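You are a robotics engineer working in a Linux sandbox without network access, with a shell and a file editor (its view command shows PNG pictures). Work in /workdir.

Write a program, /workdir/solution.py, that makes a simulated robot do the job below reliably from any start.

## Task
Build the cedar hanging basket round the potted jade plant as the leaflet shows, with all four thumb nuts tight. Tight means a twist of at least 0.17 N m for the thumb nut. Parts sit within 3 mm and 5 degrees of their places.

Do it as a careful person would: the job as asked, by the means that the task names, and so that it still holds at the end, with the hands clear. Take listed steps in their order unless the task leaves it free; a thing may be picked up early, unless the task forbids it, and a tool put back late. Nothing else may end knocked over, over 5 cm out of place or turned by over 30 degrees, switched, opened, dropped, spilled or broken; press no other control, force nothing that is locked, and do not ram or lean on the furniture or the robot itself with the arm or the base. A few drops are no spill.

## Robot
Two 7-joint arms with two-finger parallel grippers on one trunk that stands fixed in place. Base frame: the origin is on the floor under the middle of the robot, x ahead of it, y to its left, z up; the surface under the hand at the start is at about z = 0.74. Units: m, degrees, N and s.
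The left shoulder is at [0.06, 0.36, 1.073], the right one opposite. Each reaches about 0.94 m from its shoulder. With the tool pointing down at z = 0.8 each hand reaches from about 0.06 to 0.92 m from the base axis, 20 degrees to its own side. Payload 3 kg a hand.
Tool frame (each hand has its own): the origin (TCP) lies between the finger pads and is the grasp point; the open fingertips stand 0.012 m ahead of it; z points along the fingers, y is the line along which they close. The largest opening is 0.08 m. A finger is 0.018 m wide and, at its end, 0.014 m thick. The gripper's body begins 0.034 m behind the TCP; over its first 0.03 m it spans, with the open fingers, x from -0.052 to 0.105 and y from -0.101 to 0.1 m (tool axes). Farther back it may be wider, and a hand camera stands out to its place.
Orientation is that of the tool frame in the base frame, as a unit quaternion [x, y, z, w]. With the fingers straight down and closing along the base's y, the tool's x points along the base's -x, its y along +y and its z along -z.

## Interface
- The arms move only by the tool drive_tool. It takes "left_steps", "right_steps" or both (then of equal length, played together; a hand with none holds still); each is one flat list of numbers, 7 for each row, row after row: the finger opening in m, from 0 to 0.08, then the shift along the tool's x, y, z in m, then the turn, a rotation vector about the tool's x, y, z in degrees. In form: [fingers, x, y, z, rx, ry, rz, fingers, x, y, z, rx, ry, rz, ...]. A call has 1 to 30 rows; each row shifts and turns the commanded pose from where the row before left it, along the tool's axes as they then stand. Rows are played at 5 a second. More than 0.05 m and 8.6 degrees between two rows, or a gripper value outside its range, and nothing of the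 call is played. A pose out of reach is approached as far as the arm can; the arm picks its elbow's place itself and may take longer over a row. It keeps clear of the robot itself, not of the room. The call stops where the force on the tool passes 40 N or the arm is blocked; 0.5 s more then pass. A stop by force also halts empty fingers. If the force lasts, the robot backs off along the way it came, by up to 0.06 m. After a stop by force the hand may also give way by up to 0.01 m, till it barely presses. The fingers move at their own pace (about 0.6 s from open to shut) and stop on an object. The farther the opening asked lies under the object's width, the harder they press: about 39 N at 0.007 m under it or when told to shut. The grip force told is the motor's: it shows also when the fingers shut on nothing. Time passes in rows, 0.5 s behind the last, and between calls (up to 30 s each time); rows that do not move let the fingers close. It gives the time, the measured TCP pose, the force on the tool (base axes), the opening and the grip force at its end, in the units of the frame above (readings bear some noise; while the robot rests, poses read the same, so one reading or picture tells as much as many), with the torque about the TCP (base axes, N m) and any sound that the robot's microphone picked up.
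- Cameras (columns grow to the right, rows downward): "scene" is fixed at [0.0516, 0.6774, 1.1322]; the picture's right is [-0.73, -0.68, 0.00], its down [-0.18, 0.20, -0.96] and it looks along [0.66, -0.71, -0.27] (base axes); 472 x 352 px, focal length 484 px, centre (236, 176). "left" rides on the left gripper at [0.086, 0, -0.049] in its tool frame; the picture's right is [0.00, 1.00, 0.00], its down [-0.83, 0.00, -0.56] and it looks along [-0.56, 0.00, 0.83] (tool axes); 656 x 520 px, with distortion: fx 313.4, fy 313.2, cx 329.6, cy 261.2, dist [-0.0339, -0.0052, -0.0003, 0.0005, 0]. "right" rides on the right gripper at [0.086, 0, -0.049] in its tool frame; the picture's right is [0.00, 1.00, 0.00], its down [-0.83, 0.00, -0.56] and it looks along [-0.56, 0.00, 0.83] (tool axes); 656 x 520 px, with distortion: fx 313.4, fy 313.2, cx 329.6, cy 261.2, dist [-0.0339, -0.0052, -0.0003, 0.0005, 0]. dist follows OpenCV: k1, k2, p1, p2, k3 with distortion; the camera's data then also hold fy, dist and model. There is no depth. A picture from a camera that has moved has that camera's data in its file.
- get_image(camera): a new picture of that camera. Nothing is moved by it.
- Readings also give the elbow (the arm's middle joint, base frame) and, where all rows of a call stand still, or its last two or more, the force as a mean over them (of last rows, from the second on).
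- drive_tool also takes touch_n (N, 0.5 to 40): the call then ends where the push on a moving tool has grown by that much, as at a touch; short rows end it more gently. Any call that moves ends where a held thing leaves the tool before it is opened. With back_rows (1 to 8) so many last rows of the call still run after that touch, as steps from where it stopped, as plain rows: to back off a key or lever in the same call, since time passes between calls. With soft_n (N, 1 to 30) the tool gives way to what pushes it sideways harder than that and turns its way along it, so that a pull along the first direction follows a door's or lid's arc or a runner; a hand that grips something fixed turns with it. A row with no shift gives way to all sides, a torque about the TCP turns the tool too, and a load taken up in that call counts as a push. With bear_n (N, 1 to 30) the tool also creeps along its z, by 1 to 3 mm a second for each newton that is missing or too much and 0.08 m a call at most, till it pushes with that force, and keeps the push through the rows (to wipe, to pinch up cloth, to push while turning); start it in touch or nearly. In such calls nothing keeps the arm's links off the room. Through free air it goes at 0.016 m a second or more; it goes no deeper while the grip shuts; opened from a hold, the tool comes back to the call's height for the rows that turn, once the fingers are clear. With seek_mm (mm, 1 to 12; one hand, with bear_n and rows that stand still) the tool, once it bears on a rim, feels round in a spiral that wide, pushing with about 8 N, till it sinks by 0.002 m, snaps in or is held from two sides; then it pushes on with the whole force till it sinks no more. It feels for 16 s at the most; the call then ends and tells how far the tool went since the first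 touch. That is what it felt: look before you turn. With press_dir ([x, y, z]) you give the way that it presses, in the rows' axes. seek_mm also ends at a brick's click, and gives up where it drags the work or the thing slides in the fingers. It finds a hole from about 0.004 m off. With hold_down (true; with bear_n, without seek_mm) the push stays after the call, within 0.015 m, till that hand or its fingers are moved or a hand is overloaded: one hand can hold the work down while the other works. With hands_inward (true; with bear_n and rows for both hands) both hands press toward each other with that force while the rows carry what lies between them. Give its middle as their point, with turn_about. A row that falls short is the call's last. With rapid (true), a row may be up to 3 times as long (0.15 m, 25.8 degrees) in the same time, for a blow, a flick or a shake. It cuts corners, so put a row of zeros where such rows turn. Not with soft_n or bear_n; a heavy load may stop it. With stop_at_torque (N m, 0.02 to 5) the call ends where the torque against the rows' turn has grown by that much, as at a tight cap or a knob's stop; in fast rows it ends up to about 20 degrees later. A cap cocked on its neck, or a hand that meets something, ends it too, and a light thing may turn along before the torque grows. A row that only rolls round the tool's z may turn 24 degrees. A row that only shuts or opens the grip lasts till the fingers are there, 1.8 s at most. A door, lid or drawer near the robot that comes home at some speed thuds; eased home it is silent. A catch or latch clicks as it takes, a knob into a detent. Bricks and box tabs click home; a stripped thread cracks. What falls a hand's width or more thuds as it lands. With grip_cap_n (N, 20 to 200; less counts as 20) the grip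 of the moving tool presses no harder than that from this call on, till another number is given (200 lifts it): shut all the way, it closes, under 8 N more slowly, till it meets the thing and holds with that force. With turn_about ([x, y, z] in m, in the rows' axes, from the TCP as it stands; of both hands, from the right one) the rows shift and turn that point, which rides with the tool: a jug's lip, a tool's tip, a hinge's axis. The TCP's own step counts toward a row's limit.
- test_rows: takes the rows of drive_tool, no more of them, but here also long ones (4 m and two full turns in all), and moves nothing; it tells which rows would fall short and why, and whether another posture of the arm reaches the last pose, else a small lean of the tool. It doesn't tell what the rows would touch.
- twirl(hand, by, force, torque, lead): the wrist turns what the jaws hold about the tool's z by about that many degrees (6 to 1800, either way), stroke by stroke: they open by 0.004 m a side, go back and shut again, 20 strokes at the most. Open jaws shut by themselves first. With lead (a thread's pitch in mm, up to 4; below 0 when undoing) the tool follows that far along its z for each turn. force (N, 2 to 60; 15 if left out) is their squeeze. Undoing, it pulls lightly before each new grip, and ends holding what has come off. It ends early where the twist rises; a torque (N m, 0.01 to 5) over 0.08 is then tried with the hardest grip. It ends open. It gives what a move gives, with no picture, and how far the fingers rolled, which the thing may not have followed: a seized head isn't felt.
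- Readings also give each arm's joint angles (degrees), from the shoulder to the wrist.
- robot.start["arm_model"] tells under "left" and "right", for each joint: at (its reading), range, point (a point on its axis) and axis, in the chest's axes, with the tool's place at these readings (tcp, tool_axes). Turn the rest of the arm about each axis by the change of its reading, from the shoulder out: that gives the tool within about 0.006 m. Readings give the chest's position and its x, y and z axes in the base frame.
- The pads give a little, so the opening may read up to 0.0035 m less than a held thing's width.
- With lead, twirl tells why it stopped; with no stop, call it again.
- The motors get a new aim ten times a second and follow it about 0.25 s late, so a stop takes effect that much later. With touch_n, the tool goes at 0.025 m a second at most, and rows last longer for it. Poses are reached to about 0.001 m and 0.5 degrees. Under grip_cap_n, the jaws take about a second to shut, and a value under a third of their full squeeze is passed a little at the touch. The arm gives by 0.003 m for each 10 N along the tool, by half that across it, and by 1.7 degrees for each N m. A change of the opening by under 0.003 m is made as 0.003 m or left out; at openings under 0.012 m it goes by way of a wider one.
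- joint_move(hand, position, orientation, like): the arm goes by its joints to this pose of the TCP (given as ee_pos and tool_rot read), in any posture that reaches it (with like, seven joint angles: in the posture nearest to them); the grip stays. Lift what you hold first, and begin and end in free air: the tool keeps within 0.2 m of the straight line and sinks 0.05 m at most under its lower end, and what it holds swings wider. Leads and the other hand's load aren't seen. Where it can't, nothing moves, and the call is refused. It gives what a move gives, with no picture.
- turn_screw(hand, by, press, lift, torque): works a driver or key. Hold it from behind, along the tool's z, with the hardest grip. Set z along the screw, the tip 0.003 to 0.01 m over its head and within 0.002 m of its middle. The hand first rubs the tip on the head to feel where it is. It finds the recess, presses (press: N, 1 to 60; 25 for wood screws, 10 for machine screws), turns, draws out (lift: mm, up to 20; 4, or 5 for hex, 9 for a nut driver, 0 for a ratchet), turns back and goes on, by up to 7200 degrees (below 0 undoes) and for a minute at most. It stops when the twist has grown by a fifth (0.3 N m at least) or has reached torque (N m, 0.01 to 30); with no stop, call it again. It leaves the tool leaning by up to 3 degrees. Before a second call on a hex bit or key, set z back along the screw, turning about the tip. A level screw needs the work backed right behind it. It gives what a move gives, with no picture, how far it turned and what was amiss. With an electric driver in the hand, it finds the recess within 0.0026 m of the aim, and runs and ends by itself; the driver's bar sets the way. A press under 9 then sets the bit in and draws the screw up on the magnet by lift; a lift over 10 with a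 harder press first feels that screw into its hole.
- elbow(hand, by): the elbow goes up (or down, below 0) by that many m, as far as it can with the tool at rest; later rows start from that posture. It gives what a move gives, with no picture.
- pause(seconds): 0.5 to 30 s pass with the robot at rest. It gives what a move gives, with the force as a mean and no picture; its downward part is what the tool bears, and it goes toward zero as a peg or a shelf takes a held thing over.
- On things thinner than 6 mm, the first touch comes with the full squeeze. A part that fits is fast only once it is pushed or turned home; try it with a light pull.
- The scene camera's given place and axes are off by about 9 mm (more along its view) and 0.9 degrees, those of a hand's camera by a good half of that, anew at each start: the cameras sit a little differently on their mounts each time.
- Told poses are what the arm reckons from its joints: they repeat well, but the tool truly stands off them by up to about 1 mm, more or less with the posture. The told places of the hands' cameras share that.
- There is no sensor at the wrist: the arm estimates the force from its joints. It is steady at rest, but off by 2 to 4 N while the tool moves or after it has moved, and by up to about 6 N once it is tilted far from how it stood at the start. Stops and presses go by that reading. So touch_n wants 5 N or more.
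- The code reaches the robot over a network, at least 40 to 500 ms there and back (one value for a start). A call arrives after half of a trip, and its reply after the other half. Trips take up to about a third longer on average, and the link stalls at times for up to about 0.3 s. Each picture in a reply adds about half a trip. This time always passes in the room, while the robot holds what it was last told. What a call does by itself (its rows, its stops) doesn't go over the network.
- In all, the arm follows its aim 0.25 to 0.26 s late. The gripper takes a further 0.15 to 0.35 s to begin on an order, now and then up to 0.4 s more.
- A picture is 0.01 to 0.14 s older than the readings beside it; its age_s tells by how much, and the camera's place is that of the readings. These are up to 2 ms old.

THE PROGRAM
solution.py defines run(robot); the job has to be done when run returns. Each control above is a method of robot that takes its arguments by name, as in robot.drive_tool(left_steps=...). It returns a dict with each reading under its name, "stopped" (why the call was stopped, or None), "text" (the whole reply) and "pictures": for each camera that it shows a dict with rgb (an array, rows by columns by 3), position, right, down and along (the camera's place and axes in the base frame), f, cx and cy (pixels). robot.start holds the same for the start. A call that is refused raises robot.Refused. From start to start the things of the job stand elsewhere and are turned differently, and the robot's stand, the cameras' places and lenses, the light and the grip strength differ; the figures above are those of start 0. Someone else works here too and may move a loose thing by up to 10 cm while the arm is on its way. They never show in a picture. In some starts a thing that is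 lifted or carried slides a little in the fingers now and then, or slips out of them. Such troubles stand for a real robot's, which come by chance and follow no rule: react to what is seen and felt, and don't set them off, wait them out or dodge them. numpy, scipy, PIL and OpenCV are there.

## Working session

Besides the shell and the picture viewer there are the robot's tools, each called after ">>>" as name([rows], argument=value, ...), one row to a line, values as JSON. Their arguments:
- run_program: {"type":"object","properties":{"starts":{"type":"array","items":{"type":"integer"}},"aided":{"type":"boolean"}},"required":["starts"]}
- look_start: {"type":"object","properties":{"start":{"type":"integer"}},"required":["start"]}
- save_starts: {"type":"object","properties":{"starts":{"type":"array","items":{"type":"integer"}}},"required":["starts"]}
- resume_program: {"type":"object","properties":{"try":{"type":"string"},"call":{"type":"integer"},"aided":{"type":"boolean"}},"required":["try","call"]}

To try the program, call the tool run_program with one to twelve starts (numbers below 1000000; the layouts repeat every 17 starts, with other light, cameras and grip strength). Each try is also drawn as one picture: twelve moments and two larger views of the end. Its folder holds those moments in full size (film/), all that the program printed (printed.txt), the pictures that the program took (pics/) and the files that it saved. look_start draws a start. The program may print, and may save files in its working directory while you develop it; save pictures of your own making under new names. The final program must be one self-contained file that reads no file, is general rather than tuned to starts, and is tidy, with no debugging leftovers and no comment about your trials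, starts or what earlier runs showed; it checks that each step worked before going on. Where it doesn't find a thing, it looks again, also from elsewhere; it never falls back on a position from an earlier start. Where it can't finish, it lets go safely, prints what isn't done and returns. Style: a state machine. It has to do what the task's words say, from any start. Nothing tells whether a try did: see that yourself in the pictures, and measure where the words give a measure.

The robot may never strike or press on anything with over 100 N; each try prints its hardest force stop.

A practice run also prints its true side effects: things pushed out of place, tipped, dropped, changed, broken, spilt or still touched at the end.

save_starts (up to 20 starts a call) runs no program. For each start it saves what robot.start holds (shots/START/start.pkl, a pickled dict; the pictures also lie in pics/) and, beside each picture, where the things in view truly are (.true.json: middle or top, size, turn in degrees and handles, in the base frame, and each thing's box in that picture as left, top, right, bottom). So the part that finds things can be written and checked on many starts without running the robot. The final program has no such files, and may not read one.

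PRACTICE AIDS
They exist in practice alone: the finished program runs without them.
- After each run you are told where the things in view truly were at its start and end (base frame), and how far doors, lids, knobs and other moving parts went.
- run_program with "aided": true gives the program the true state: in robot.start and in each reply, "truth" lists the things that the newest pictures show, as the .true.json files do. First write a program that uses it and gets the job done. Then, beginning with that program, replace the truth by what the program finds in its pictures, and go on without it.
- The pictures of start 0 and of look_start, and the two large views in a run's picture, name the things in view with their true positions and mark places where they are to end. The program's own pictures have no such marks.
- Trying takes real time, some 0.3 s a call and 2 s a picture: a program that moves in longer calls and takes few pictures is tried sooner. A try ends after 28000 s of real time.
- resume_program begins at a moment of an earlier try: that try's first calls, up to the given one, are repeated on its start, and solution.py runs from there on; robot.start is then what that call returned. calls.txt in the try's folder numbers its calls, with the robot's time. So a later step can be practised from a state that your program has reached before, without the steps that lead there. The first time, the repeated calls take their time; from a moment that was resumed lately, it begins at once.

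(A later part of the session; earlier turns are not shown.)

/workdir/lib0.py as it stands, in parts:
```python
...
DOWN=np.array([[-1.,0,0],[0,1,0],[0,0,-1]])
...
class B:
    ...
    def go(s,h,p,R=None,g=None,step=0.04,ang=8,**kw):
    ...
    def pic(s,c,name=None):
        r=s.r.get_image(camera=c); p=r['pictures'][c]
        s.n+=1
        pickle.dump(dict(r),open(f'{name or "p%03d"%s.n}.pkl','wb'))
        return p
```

```bash
cd /workdir; cut -c1-190 runs/004_start0/printed.txt | head -32; cat > mont.py <<'E'
import cv2,numpy as np,pickle,sys
def load(f):
    d=pickle.load(open(f,'rb')); return list(d['pictures'].values())[0],d
def mont(ims,cols,out,scale=1.0):
    ims=list(ims)
    while len(ims)%cols: ims.append(ims[0]*0)
    im=np.vstack([np.hstack(ims[i:i+cols]) for i in range(0,len(ims),cols)])
    if scale!=1: im=cv2.resize(im,None,fx=scale,fy=scale,interpolation=cv2.INTER_CUBIC if scale>1 else cv2.INTER_AREA)
    cv2.imwrite(out,im)
if __name__=='__main__':
    d,out,cols,scale=sys.argv[1:5]
    ims=[]
    for i in sys.argv[5:]:
        im=load(f'{d}/p{int(i):03d}.pkl')[0]['rgb'][::-1,::-1,::-1].copy()
        cv2.putText(im,i,(5,25),0,0.8,(0,255,255),2); ims.append(im)
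    mont(ims,int(cols),out,float(scale))
E
ls runs/004_start0/*.pkl | wc -l; python3 mont.py runs/004_start0 v/a.png 2 1.2 9 10 11 12;python3 mont.py runs/004_start0 v/b.png 2 1.2 13 14 15 16; python3 mont.py runs/004_start0 v/c.png 2 1.2 17 18 19 20;  python3 mont.py runs/004_start0 v/d.png 3 0.9 21 22 23 24 25 26
```

```text
go left [0.45 0.4  1.15] err [-0.4  0.  -0.2] [-0.11 -0.11  0.  ] None F [0.7, -1.7, -0.7] w 0.08 t 1.8 [] [-0.3, -30.5, -4.7, 137.0, -2.3, 73.3, -3.7]
go right [ 0.58 -0.1   1.  ] err [-0.5  0.2 -0.1] [-0.11  0.23  0.  ] None F [0.2, 1.7, 0.6] w 0.08 t 3.2 [] [15.0, 10.3, 12.1, 116.5, -2.7, 53.7, 28.4]
go right [ 0.58 -0.1   1.  ] err [-0.6  0.2  0. ] [-0.04 -0.11 -0.03] None F [-0.4, 2.5, 1.4] w 0.08 t 5.2 [] [18.3, 10.0, 8.6, 116.8, -1.9, 53.4, 72.9]
go right [ 0.58 -0.1   1.  ] err [0.2 0.2 0.1] [ 0.16 -0.16 -0.16] None F [-2.1, 2.1, 0.1] w 0.08 t 7.1 [] [21.5, 9.9, 5.2, 116.8, -1.0, 53.1, 117.3]
go right [ 0.58 -0.1   1.  ] err [ 1.1 -0.9  0.1] [0.06 0.15 0.18] None F [-1.3, 3.5, -1.0] w 0.08 t 11.3 [] [11.6, 10.5, 15.4, 116.4, -3.3, 53.6, -16.4]
go right [ 0.58 -0.1   1.  ] err [-0.5  0.4 -0.2] [-0.08  0.08  0.  ] None F [-0.4, 0.3, 0.5] w 0.08 t 13.2 [] [8.2, 10.6, 19.1, 116.5, -4.3, 53.7, -60.3]
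go right [ 0.58 -0.1   1.  ] err [-0.2  0.1  0.1] [ 0.   -0.11 -0.11] None F [-1.4, 0.8, -0.3] w 0.08 t 16.4 [] [15.2, 10.1, 11.8, 116.8, -2.7, 53.3, 28.6]
[0.5799, -0.1001, 1.0001] [0.001, 1.0, -0.001, 0.001] 17.2
[0.5799, -0.1001, 1.0] [0.001, 1.0, -0.001, 0.001] 18.0
[0.5799, -0.1001, 1.0001] [0.001, 1.0, -0.001, 0.001] 18.8
go right [ 0.66 -0.1   1.  ] err [-0.1  0.3  0.8] [-0.09 -0.08  0.13] None F [-0.5, 0.3, 0.1] w 0.08 t 20.0 [] [13.4, 35.3, 10.9, 76.4, 1.4, 87.2, 23.0]
go right [ 0.58 -0.02  1.  ] err [-0.1  0.4 -0.4] [ 0.08  0.23 -0.04] None F [-0.3, 2.2, -0.7] w 0.08 t 21.7 [] [29.8, 23.8, 9.2, 95.3, -19.7, 75.1, 46.1]
go right [ 0.58 -0.18  1.  ] err [ 0.5  0.1 -0.1] [ 0.28 -0.32 -0.17] None F [-1.2, 1.4, -0.8] w 0.08 t 23.4 [] [7.3, 3.5, 7.5, 127.3, 26.7, 46.8, -3.2]
go right [ 0.66 -0.04  0.9 ] err [-1.3 -0.2 -0.7] [-0.11  0.34  0.  ] None F [-1.7, -0.3, 0.5] w 0.08 t 25.4 [] [24.2, 33.8, 4.5, 96.1, -3.1, 50.4, 29.9]
go right [ 0.62  -0.04   0.865] err [ 0.4 -0.6 -0.1] [-0.34 -0.11 -0.11] None F [-1.6, -0.5, 0.0] w 0.08 t 26.7 [] [25.7, 31.8, 4.4, 105.6, -3.9, 42.8, 32.4]
go right [ 0.62 -0.04  0.92] err [ 0.2 -0.4 -0.1] [ 0.34 -0.11  0.34] None F [-1.5, 0.9, 0.0] w 0.08 t 27.8 [] [24.9, 26.4, 5.2, 105.3, -2.8, 48.2, 31.1]
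go right [0.53 0.07 0.9 ] err [0.  0.  0.1] [-0.16 -0.16 -0.08] None F [-1.2, 0.3, 0.1] w 0.08 t 30.8 [] [22.0, 29.0, 22.3, 107.1, -15.0, 46.7, -37.8]
go right [0.53  0.09  0.785] err [-0.2  0.2  0.1] [-0.17  0.32 -0.03] None F [-0.6, 1.8, 1.1] w 0.08 t 32.0 [] [26.0, 43.7, 18.8, 101.8, -20.8, 38.3, -37.5]
go right [0.53 0.07 0.9 ] err [ 0.  -1.  -1.2] [ 0.16 -0.    0.16] None F [0.2, 0.3, -1.3] w 0.08 t 33.5 [] [21.3, 29.0, 22.8, 107.5, -14.9, 46.3, -38.3]
go right [ 0.53  -0.182  0.88 ] err [-0.8  0.4  0.2] [ 0.34 -0.23 -0.11] None F [-0.1, 3.8, 0.7] w 0.08 t 36.5 [] [15.0, 10.6, 5.6, 137.4, -1.6, 31.8, 22.0]
go right [ 0.55  -0.182  0.78 ] err [0.1 0.1 0.5] [-0.11  0.23  0.11] None F [-1.2, 0.1, -1.1] w 0.08 t 37.7 [] [15.8, 27.4, 3.6, 131.4, -4.7, 21.5, 23.3]
go right [ 0.53  -0.182  0.95 ] err [-1.1 -0.5 -0.6] [-0.11  0.    0.11] None F [-1.6, 2.2, -0.9] w 0.08 t 39.5 [] [14.7, 2.2, 6.1, 135.6, -0.5, 42.3, 21.0]
go right [ 0.68  -0.299  0.96 ] err [-0.3 -0.2  0.5] [ 0.   -0.11 -0.23] None F [-1.8, 2.1, 0.1] w 0.08 t 41.1 [] [5.6, 19.5, -0.1, 109.2, 0.0, 51.1, 5.8]
go right [ 0.654 -0.299  0.96 ] err [0.2 0.  0.5] [-0.24 -0.08  0.16] None F [-0.3, 0.6, 0.4] w 0.08 t 44.2 [] [-5.1, 15.9, 11.5, 115.1, -4.3, 49.3, -81.4]
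go right [ 0.55  -0.299  0.98 ] err [ 0.3  0.  -0.2] [ 0.34 -0.11 -0.11] None F [-0.7, 0.8, -0.5] w 0.08 t 47.4 [] [-0.1, -2.1, 7.1, 135.7, 0.7, 46.3, 6.5]
go right [ 0.5584 -0.299   0.9108] err [-0.2  0.6  0.4] [0.   0.17 0.  ] None F [-0.2, 0.5, -1.7] w 0.08 t 50.5 [] [62.0, 13.8, -58.1, 155.2, -20.7, -19.6, 30.2]
go right [ 0.55 -0.45  1.  ] err [ 0.3 -0.3  0.5] [-0.23  0.    0.  ] None F [-1.8, 2.5, 0.8] w 0.08 t 52.2 [] [39.4, -5.1, -49.4, 133.6, -5.2, 49.8, -6.6]
go right [ 0.6364 -0.4032  0.9123] err [-0.1 -0.1 -0.3] [ 0.15 -0.22  0.21] None F [-1.7, 0.5, 1.3] w 0.08 t 55.1 [] [20.6, 25.3, -36.8, 116.3, 60.2, 64.8, -132.8]
go right [ 0.73   -0.4834  0.9489] err [-1.   0.3 -0.4] [-0.02  0.43 -0.1 ] None F [-1.7, 0.9, -2.6] w 0.08 t 57.4 [] [23.6, 28.6, -38.3, 112.2, 84.6, 34.7, -97.8]
go right [ 0.7  -0.45  1.05] err [ 0.5 -1.8 -0.2] [-0.11 -0.11 -0.23] None F [-1.6, 2.3, -0.7] w 0.08 t 59.4 [] [42.6, 32.2, -62.1, 96.1, 29.9, 70.1, -26.2]
go right [ 0.819  -0.422   0.9994] err [0.5 1.8 0.3] [ 0.25  0.26 -0.05] None F [-1.0, 0.7, -1.4] w 0.08 t 60.9 [] [34.9, 41.0, -47.7, 93.7, 53.3, 35.1, -36.4]
go right [ 0.8   -0.422  1.03 ] err [-0.5 -0.3 -0.2] [ 0.   -0.57  0.  ] None F [-0.8, 1.5, 0.4] w 0.08 t 62.6 [] [26.0, 49.2, -51.3, 67.0, 37.1, 79.0, -20.9]
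26
```

View /workdir/v/a.png

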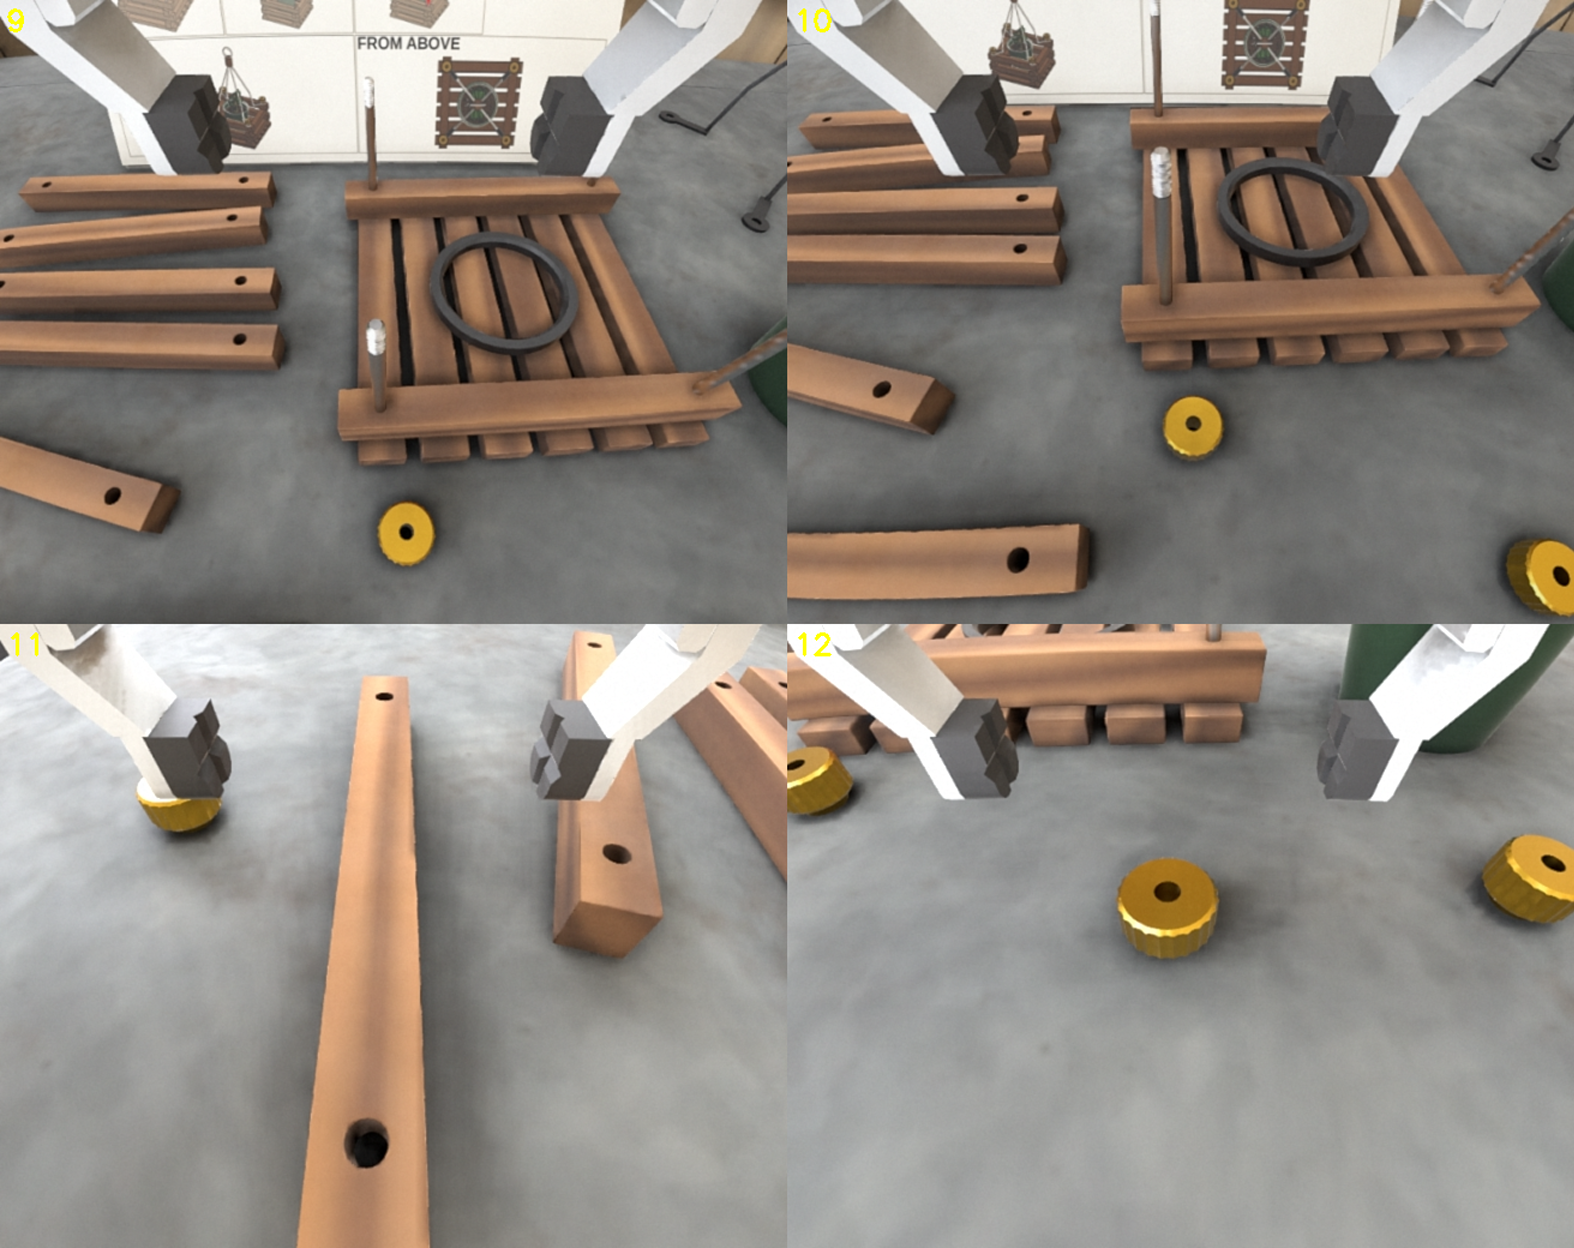

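View /workdir/v/b.png

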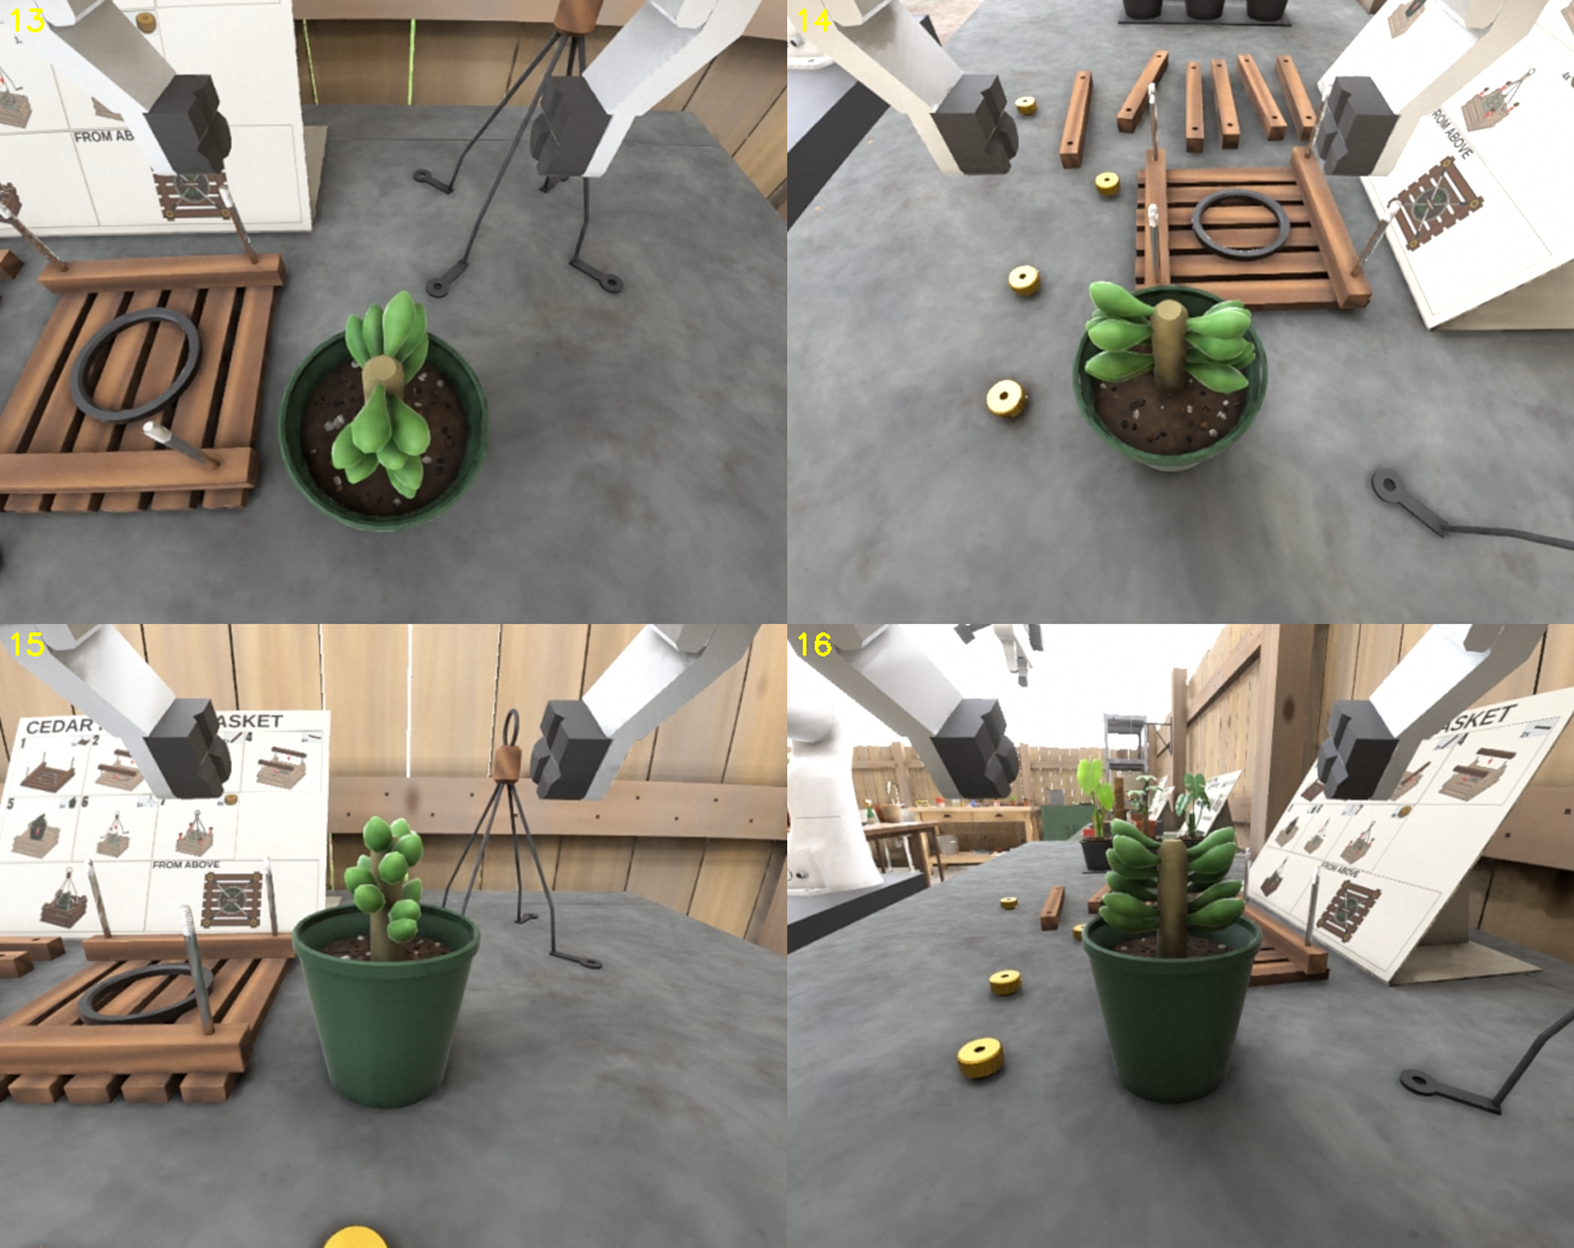

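View /workdir/v/c.png

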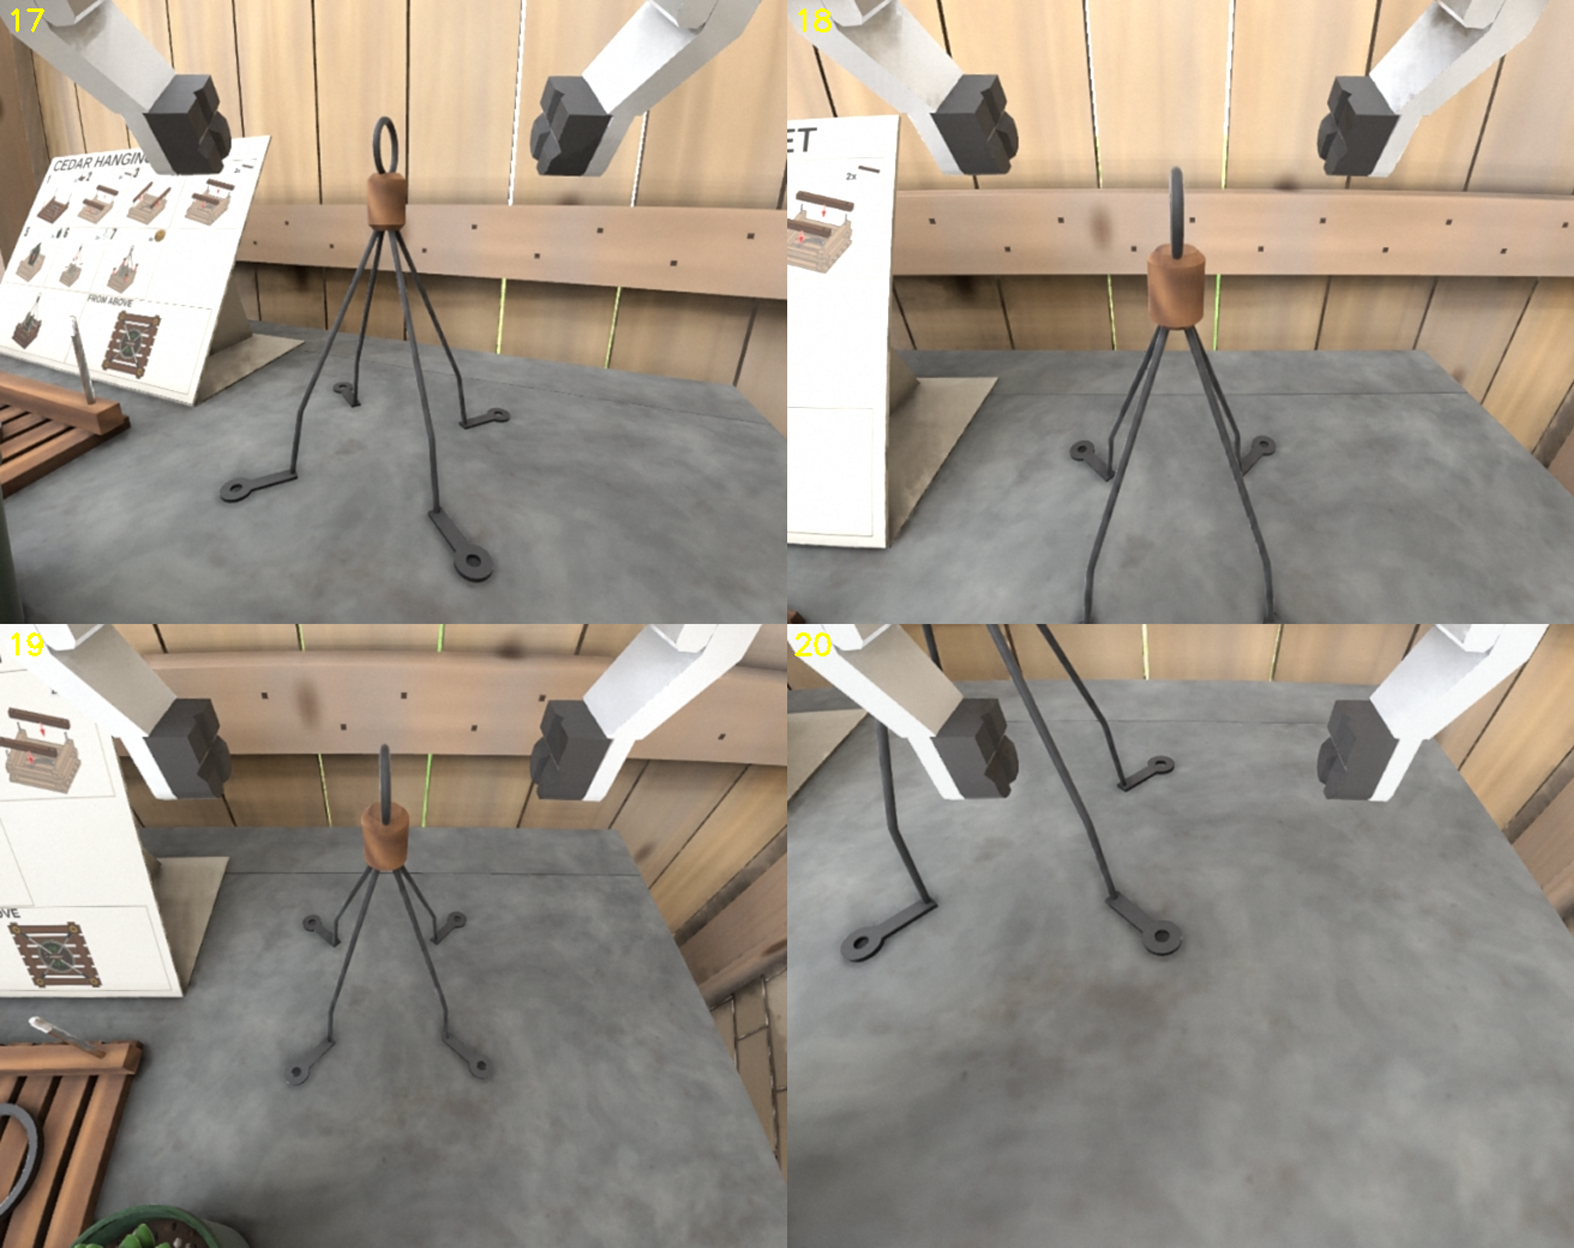

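View /workdir/v/d.png

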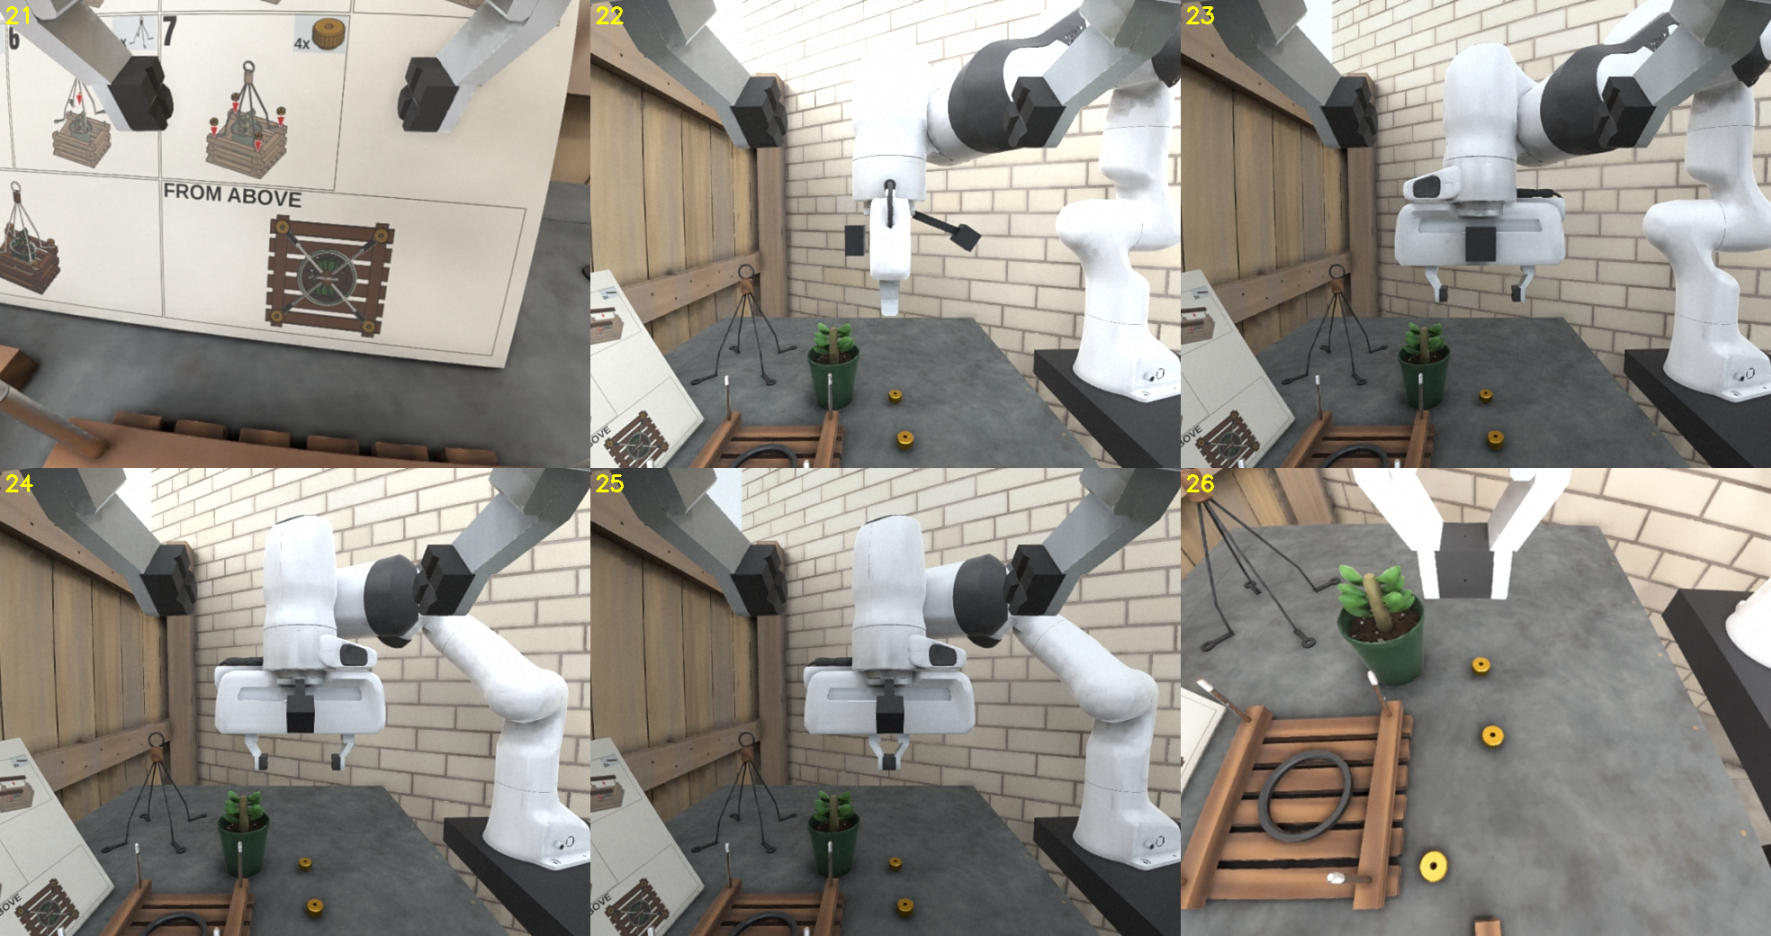

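```bash
cd /workdir
cat > devcam.py <<'E'
import numpy as np, cv2, pickle, json
from scipy.spatial.transform import Rotation as Rot
from scipy.optimize import least_squares
class Cam:
    def __init__(s,p,cal=None):
        s.p=p; s.rgb=p['rgb']
        R=np.stack([p['right'],p['down'],p['along']],1); u,_,vt=np.linalg.svd(R); s.R0=u@vt; s.t0=np.array(p['position'])
        s.f=np.array([p['f'],p.get('fy',p['f'])]); s.c=np.array([p['cx'],p['cy']]); s.d=np.array(p.get('dist',[0]*5))
        s.set(np.zeros(6) if cal is None else cal)
    def set(s,cal):
        s.R=s.R0@Rot.from_rotvec(cal[3:6]).as_matrix(); s.t=s.t0+s.R0@cal[:3]
        if len(cal)>6: s.f=np.array([s.p['f'],s.p['fy']])*(1+cal[6]); s.c=np.array([s.p['cx'],s.p['cy']])+cal[7:9]
    def dist(s,x,y):
        k1,k2,p1,p2,k3=s.d; r=x*x+y*y; g=1+r*(k1+r*(k2+r*k3))
        return x*g+2*p1*x*y+p2*(r+2*x*x), y*g+p1*(r+2*y*y)+2*p2*x*y
    def proj(s,P):
        q=(np.asarray(P)-s.t)@s.R; z=np.maximum(q[...,2],1e-3)
        x,y=s.dist(np.clip(q[...,0]/z,-1.6,1.6),np.clip(q[...,1]/z,-1.6,1.6))
        return np.stack([x,y],-1)*s.f+s.c
    def ray(s,uv):
        n=(np.asarray(uv,float)-s.c)/s.f; x,y=n[...,0].copy(),n[...,1].copy()
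        for i in range(8):
            a,b=s.dist(x,y); x+=n[...,0]-a; y+=n[...,1]-b
        return np.stack([x,y,np.ones_like(x)],-1)@s.R.T
    def plane(s,uv,z):
        d=s.ray(uv); return s.t+d*((z-s.t[2])/d[...,2:3])
    def patch(s,o,a,b,n,m,img=None):
        P=o+np.arange(m)[None,:,None]*a+np.arange(n)[:,None,None]*b
        uv=s.proj(P).astype(np.float32)
        return cv2.remap(s.rgb if img is None else img,uv[...,0],uv[...,1],cv2.INTER_CUBIC)
def load(f,cal=None):
    d=pickle.load(open(f,'rb')); c=Cam(list(d['pictures'].values())[0],cal); c.reading=d; return c
E
cat > ba0.py <<'E'
from devcam import *
cams=[load(f'runs/004_start0/p{i:03d}.pkl') for i in list(range(1,15))+[26]]
th=json.load(open('shots/0/pics/000_right.true.json'))['things']
pts=[]
for t in th:
    c=np.array(t['centre'])
    if t['name']=='thumb nut': pts.append(c+[0,0,0.008])
    if t['name']=='cedar slat':
        a=np.radians(t['yaw'])
        for s in(-1,1): pts.append(c+[0.08*s*np.cos(a),0.08*s*np.sin(a),0.01])
pts=np.array(pts)
def hole(c,P,rng):
    res=0.0002;n=int((rng+0.007)/res)
    uv=c.proj(P)
    if not(12<uv[0]<644 and 12<uv[1]<508): return None
    im=c.patch(P-[n*res,n*res,0],np.array([res,0,0]),np.array([0,res,0]),2*n+1,2*n+1)[...,0].astype(np.float32)
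    k=int(0.0058/res); yy,xx=np.mgrid[-k:k+1,-k:k+1]; r=np.hypot(xx,yy)*res
    T=np.clip((r-0.0034)/0.001,-.5,.5).astype(np.float32)
    m=cv2.matchTemplate(im,T,cv2.TM_CCOEFF_NORMED); _,v,_,l=cv2.minMaxLoc(m)
    if v<0.85: return None
    cx,cy=l[0]+k,l[1]+k
    for it in range(2):
        ang=np.linspace(0,2*np.pi,48,endpoint=False); rr=np.arange(8,28,0.5)
        prof=cv2.remap(im,(cx+np.cos(ang)[:,None]*rr).astype(np.float32),(cy+np.sin(ang)[:,None]*rr).astype(np.float32),cv2.INTER_LINEAR)
        g=np.maximum(np.diff(prof,axis=1),0)**3; e=(g*(rr[1:]-.25)).sum(1)/(g.sum(1)+1e-9)
        A=np.c_[np.cos(ang),np.sin(ang),np.ones(48)]; s=np.linalg.lstsq(A,e,rcond=None)[0]; cx+=s[0];cy+=s[1]
    return c.proj(P+[(cx-n)*res,(cy-n)*res,0]),s[2]*res
cal=np.zeros(6)
for it,rng in enumerate((0.012,0.004,0.002)):
    obs=[]
    for i,c in enumerate(cams):
        c.set(cal)
        for j,P in enumerate(pts):
            h=hole(c,P,rng)
            if h: obs.append((i,j,*h[0],h[1]))
    obs=np.array(obs)
    for full in ((0,) if it<2 else (1,0)):
        nc=9 if full else 6
        def f(x):
            P=x[nc:].reshape(-1,3); r=[]
            for i,c in enumerate(cams):
                c.set(x[:nc] if full else np.r_[x[:6],0,-.5,-.5]); o=obs[obs[:,0]==i]; r.append((c.proj(P[o[:,1].astype(int)])-o[:,2:4]).ravel())
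            return np.concatenate(r+[(P-pts).ravel()*1])
        s=least_squares(f,np.r_[cal[:6],np.zeros(nc-6),pts.ravel()],loss='soft_l1',f_scale=0.3,x_scale='jac')
        print(len(obs),'rms',np.sqrt(np.mean(s.fun[:2*len(obs)]**2)),np.median(abs(s.fun[:2*len(obs)])),s.x[:3]*1000,np.degrees(s.x[3:6]),s.x[6:nc])
    cal=np.r_[s.x[:6],0,-.5,-.5]; P=s.x[6:].reshape(-1,3)
    if it==2:
        print(np.round(np.c_[P,(P-pts)*1000],4)); print([np.linalg.norm(P[i]-P[i+1]) for i in range(0,12,2)])
        r=s.fun[:2*len(obs)].reshape(-1,2)
        for i in range(len(cams)):
            m=obs[:,0]==i; print(i,m.sum(),np.round(r[m].mean(0),2),np.round(r[m].std(0),2),np.round(obs[m,4]*2000,1))
    else: pts=P
np.save('cal0.npy',cal)
E
python3 ba0.py
```

```text
135 rms 0.48168648134831427 0.24938749359387202 [-2.84161629 -1.79620884  2.66431594] [ 0.26083266 -0.2572345  -0.20455735] []
131 rms 0.48223146723585203 0.24470589012908306 [-2.83865261 -1.79883428  2.6718215 ] [ 0.26045089 -0.25535682 -0.2022003 ] []
131 rms 0.4747382865272471 0.229361119056108 [-2.80195141 -1.73875451  3.16252882] [ 0.50403625 -0.27955498 -0.19557412] [-0.00222227 -0.56449691 -1.97373827]
131 rms 0.48180633614223994 0.236228774980475 [-2.8386967  -1.79962661  2.68261821] [ 0.26062797 -0.25529755 -0.20276612] []
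[[ 5.242e-01  1.701e-01  7.590e-01 -3.200e-03  2.600e-03 -8.900e-03]
 [ 5.342e-01  1.050e-02  7.592e-01  4.300e-03 -1.510e-02  8.900e-03]
 [ 6.273e-01  2.403e-01  7.589e-01 -4.500e-03 -1.000e-03 -6.400e-03]
 [ 5.949e-01  8.400e-02  7.590e-01  1.300e-03  3.600e-03 -9.600e-03]
 [ 6.789e-01  2.030e-01  7.588e-01 -1.500e-03  5.300e-03 -1.020e-02]
 [ 6.775e-01  4.260e-02  7.592e-01 -1.600e-03 -1.000e-03 -4.400e-03]
 [ 7.162e-01  2.118e-01  7.588e-01 -1.700e-03  1.540e-02 -2.070e-02]
 [ 7.197e-01  5.150e-02  7.594e-01 -2.000e-03 -2.300e-03 -3.700e-03]
 [ 7.594e-01  2.316e-01  7.576e-01  6.900e-03  2.000e-02 -2.940e-02]
 [ 7.768e-01  7.060e-02  7.595e-01 -1.300e-03 -3.400e-03 -5.800e-03]
 [ 8.162e-01  2.312e-01  7.599e-01 -3.700e-03 -2.100e-03 -1.070e-02]
 [ 8.196e-01  7.200e-02  7.594e-01 -3.400e-03 -3.200e-03 -7.700e-03]
 [ 4.552e-01  1.145e-01  7.541e-01  8.300e-03 -1.410e-02  9.500e-03]
 [ 5.827e-01 -5.020e-02  7.552e-01  1.100e-03 -6.000e-04 -5.400e-03]
 [ 5.248e-01 -1.819e-01  7.548e-01  4.200e-03 -6.000e-04 -8.500e-03]
 [ 5.368e-01 -2.891e-01  7.553e-01  2.600e-03 -4.000e-04 -2.700e-03]]
[np.float64(0.15990217190165312), np.float64(0.1596353623672589), np.float64(0.1604040290033049), np.float64(0.16039455567560543), np.float64(0.16191441654357008), np.float64(0.15927491265911808)]
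0 13 [-0.54 -0.38] [0.08 0.16] [7.2 6.9 7.  7.  6.7 6.6 6.5 6.6 6.5 6.7 5.7 6.1 5.9]
1 8 [-0.32 -0.52] [0.22 0.13] [7.3 7.2 7.1 7.  6.9 6.  5.8 5.4]
2 4 [ 0.16 -0.15] [0.25 0.11] [7.4 5.9 5.5 5.5]
3 15 [-0.99  0.16] [0.27 0.18] [6.4 6.9 6.4 6.7 6.4 6.7 6.6 6.2 6.6 6.3 6.4 6.9 5.6 5.8 6. ]
4 14 [0.34 0.22] [0.16 0.11] [6.5 6.8 6.3 6.7 6.5 6.4 6.1 6.7 6.6 6.4 6.4 5.2 5.4 6.1]
5 14 [-0.05  0.18] [0.18 0.17] [7.1 7.  6.9 6.7 6.9 6.9 6.7 6.7 6.8 6.4 5.8 5.9 6.1 5.9]
6 10 [0.31 0.21] [0.17 0.18] [7.  7.3 7.1 7.1 6.8 6.8 6.4 6.  5.7 5.7]
7 15 [ 1.18 -0.01] [0.35 0.13] [6.8 7.  6.5 6.8 6.2 6.5 6.7 6.4 6.6 6.5 6.6 6.3 5.5 6.1 6.3]
8 7 [ 0.16 -0.39] [0.16 0.14] [7.4 7.3 7.1 6.9 6.6 7.1 6.2]
9 7 [-0.36  0.32] [0.19 0.25] [7.6 7.6 7.2 7.  6.3 7.  6.4]
10 5 [-0.   -0.06] [0.08 0.03] [7.1 7.4 6.8 7.6 6.9]
11 1 [0.07 0.12] [0. 0.] [6.6]
12 0 [nan nan] [nan nan] []
13 15 [ 0.01 -0.1 ] [0.12 0.17] [6.9 6.4 6.9 6.4 6.5 6.7 6.9 6.3 6.8 7.3 6.7 5.5 5.1 5.4 5.7]
14 3 [0.21 0.16] [0.01 0.13] [6.  5.8 5.5]/workdir/ba0.py:51: RuntimeWarning: Mean of empty slice.
  m=obs[:,0]==i; print(i,m.sum(),np.round(r[m].mean(0),2),np.round(r[m].std(0),2),np.round(obs[m,4]*2000,1))
numpy/_core/_methods.py:136: RuntimeWarning: invalid value encountered in divide
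  ret = um.true_divide(
numpy/_core/_methods.py:222: RuntimeWarning: Degrees of freedom <= 0 for slice
  ret = _var(a, axis=axis, dtype=dtype, out=out, ddof=ddof,
numpy/_core/_methods.py:180: RuntimeWarning: invalid value encountered in divide
  arrmean = um.true_divide(arrmean, div, out=arrmean,
numpy/_core/_methods.py:211: RuntimeWarning: invalid value encountered in divide
  ret = um.true_divide(
```

```bash
cd /workdir; cat lib0.py > solution.py; cat >> solution.py <<'E'
def run(robot):
    b=B(robot)
    def show(tag):
        r=b.last; p=np.array(r['right_ee_pos']); R=Rot.from_quat(r['right_tool_rot']).as_matrix()
        print(tag,r['clock'],np.round((p-c)*1000,1),np.round(Rot.from_matrix(R@DOWN.T).as_rotvec(degrees=True),2),r['right_contact_force'],r['right_joint angles'])
    c=np.array([0.58,-0.10,1.0])
    b.go('right',c,DOWN); show('arrive'); b.pic('right')
    for i in range(2):
        b.last=robot.pause(seconds=0.5); show('pause')
    b.pic('right')
    for d in [(0.0003,0,0)]*4+[(-0.0003,0,0)]*4+[(0,0.0003,0)]*4+[(0,-0.0003,0)]*4:
        b.last=robot.drive_tool(right_steps=[0.08,*d,0,0,0]); show(str(d))
    for d in [(0.2,0,0)]*3+[(0,0.2,0)]*3+[(0,0,0.2)]*3+[(-0.6,-0.6,-0.6)]:
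        b.last=robot.drive_tool(right_steps=[0.08,0,0,0,*d]); show(str(d))
    for ax in range(6):
        for sg in (1,-1):
            d=np.zeros(6); d[ax]=sg*(0.03 if ax<3 else 8)
            b.last=robot.drive_tool(right_steps=[0.08,*d]*2+[0.08,*(-d)]*2); show('there and back %d %d'%(ax,sg))
            b.last=robot.pause(seconds=0.5); show('   pause')
            if ax in(0,1,3,5): b.pic('right')
    print(robot.test_rows(right_steps=[0.08,-0.35,0,0.1,0,0,0]))
    r=robot.joint_move(hand='right',position=list(c),orientation=[0,1,0,0],like=[22,10,0,116,0,53,22]); b.last=r; show('jm'); print(r['text'])
    b.last=robot.drive_tool(right_steps=[0.08,0,0,0,0,0,0]); show('after')
    b.pic('right')
E
```

```text
(no output)
```

>>> run_program(starts=[0], aided=true)

```text
start 0: the program ran to its end; ended at 59 s after 67 calls; force stops 0; side effects: none; picture: runs/005_start0/film.png
truly, at the start (base frame, m): basket floor middle [0.718, -0.114, 0.793], turned 3.0 degrees; cedar slat middle [0.529, 0.09, 0.75], turned -86.0 degrees; cedar slat middle [0.611, 0.162, 0.75], turned -102.0 degrees; cedar slat middle [0.678, 0.122, 0.75], turned -91.0 degrees; cedar slat middle [0.718, 0.131, 0.75], turned -89.0 degrees; cedar slat middle [0.767, 0.15, 0.75], turned -83.0 degrees; cedar slat middle [0.818, 0.152, 0.75], turned -89.0 degrees; potted jade plant middle [0.654, -0.299, 0.818], turned -93.0 degrees; basket hanger middle [0.881, -0.422, 0.862], turned -178.0 degrees; thumb nut middle [0.456, 0.113, 0.748], turned 46.0 degrees; thumb nut middle [0.582, -0.051, 0.748], turned -173.0 degrees; thumb nut middle [0.525, -0.182, 0.748], turned 112.0 degrees; thumb nut middle [0.536, -0.289, 0.748], turned 25.0 degrees; young elephant ear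 middle [0.59, 0.461, 0.872], turned 0.0 degrees; young money tree middle [0.705, 0.46, 0.856], turned 0.0 degrees; nursery pack middle [0.705, 0.47, 0.777], turned -90.0 degrees
truly, at the end (base frame, m): basket floor middle [0.718, -0.114, 0.793], turned 3.0 degrees; cedar slat middle [0.529, 0.09, 0.75], turned -86.0 degrees; cedar slat middle [0.611, 0.162, 0.75], turned -102.0 degrees; cedar slat middle [0.678, 0.122, 0.75], turned -91.0 degrees; cedar slat middle [0.718, 0.131, 0.75], turned -89.0 degrees; cedar slat middle [0.767, 0.15, 0.75], turned -83.0 degrees; cedar slat middle [0.818, 0.152, 0.75], turned -89.0 degrees; potted jade plant middle [0.654, -0.299, 0.818], turned -93.0 degrees; basket hanger middle [0.881, -0.422, 0.862], turned -178.0 degrees; thumb nut middle [0.456, 0.113, 0.748], turned 46.0 degrees; thumb nut middle [0.582, -0.051, 0.748], turned -173.0 degrees; thumb nut middle [0.525, -0.182, 0.748], turned 112.0 degrees; thumb nut middle [0.536, -0.289, 0.748], turned 25.0 degrees; young elephant ear middle [0.59, 0.461, 0.872], turned 0.0 degrees; young money tree middle [0.705, 0.46, 0.856], turned 0.0 degrees; nursery pack middle [0.705, 0.47, 0.777], turned -90.0 degrees
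6]}, {'name': 'cedar slat', 'centre': [0.767, 0.15, 0.75], 'size': [0.2, 0.02, 0.02], 'yaw': -83.0, 'tilt': 0, 'foot_top_z': [0.74, 0.76]}, {'name': 'cedar slat', 'centre': [0.818, 0.152, 0.75], 'size': [0.2, 0.02, 0.02], 'yaw': -89.0, 'tilt': 0, 'foot_top_z': [0.74, 0.76]}, {'name': 'potted jade plant', 'centre': [0.654, -0.299, 0.818], 'size': [0.1, 0.1, 0.156], 'yaw': -93.0, 'tilt': 0, 'foot_top_z': [0.74, 0.896]}, {'name': 'basket hanger', 'centre': [0.881, -0.422, 0.862], 'size': [0.181, 0.181, 0.243], 'yaw': -178.0, 'tilt': 0, 'foot_top_z': [0.74, 0.983]}, {'name': 'thumb nut', 'centre': [0.456, 0.113, 0.748], 'size': [0.025, 0.025, 0.016], 'yaw': 46.0, 'tilt': 0, 'foot_top_z': [0.74, 0.756]}, {'name': 'thumb nut', 'centre': [0.582, -0.051, 0.748], 'size': [0.025, 0.025, 0.016], 'yaw': -173.0, 'tilt': 0, 'foot_top_z': [0.74, 0.756]}, {'name': 'thumb nut', 'centre': [0.525, -0.182, 0.748], 'size': [0.025, 0.025, 0.016], 'yaw': 112.0, 'tilt': 0, 'foot_top_z': [0.74, 0.756]}, {'name': 'thumb nut', 'centre': [0.536, -0.289, 0.748], 'size': [0.025, 0.025, 0.016], 'yaw': 25.0, 'tilt': 0, 'foot_top_z': [0.74, 0.756]}, {'name': 'young elephant ear', 'centre': [0.59, 0.461, 0.872], 'size': [0.082, 0.1, 0.249], 'yaw': 0.0, 'tilt': 0, 'foot_top_z': [0.748, 0.997]}, {'name': 'young money tree', 'centre': [0.705, 0.46, 0.856], 'size': [0.104, 0.102, 0.217], 'yaw': 0.0, 'tilt': 0, 'foot_top_z': [0.748, 0.965]}, {'name': 'nursery pack', 'centre': [0.705, 0.47, 0.777], 'size': [0.093, 0.321, 0.075], 'yaw': -90.0, 'tilt': 0, 'foot_top_z': [0.74, 0.815]}], 'pictures': {}}
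jm 57.7 [-0.1  0.5  0.7] [0.11 0.11 0.  ] [-1.7, 1.2, -1.4] [23.2, 10.0, 3.5, 116.5, -0.6, 53.5, 27.0]
clock: 57.7
left_ee_pos: [0.5407, 0.2651, 1.027]
left_tool_rot: [0.0, 1.0, 0.0, 0.0]
left_contact_force: [0.8, -1.1, -1.3]
left_torque: [0.05, 0.06, -0.04]
left_grip_width: 0.08
left_gripper_force: 0.1
left_joint angles: [6.2, -6.8, 4.9, 133.4, 0.7, 53.4, 10.6]
left_elbow: [0.103, 0.3481, 1.397]
right_ee_pos: [0.5799, -0.0995, 1.0007]
right_tool_rot: [0.0, 1.0, 0.001, -0.001]
right_contact_force: [-1.7, 1.2, -1.4]
right_torque: [-0.14, -0.2, 0.04]
right_grip_width: 0.08
right_gripper_force: 0.1
right_joint angles: [23.2, 10.0, 3.5, 116.5, -0.6, 53.5, 27.0]
right_elbow: [0.1829, -0.302, 1.3699]
chest position: [0.0001, -0.0001, 1.0731]
chest axes: [[1.0, 0.0, 0.0], [0.0, 1.0, 0.0], [0.0, 0.0, 1.0]]
after 58.5 [0.  0.4 0.5] [0.   0.11 0.  ] [-1.7, 1.2, -1.5] [23.2, 10.0, 3.6, 116.5, -0.7, 53.5, 27.0]
```

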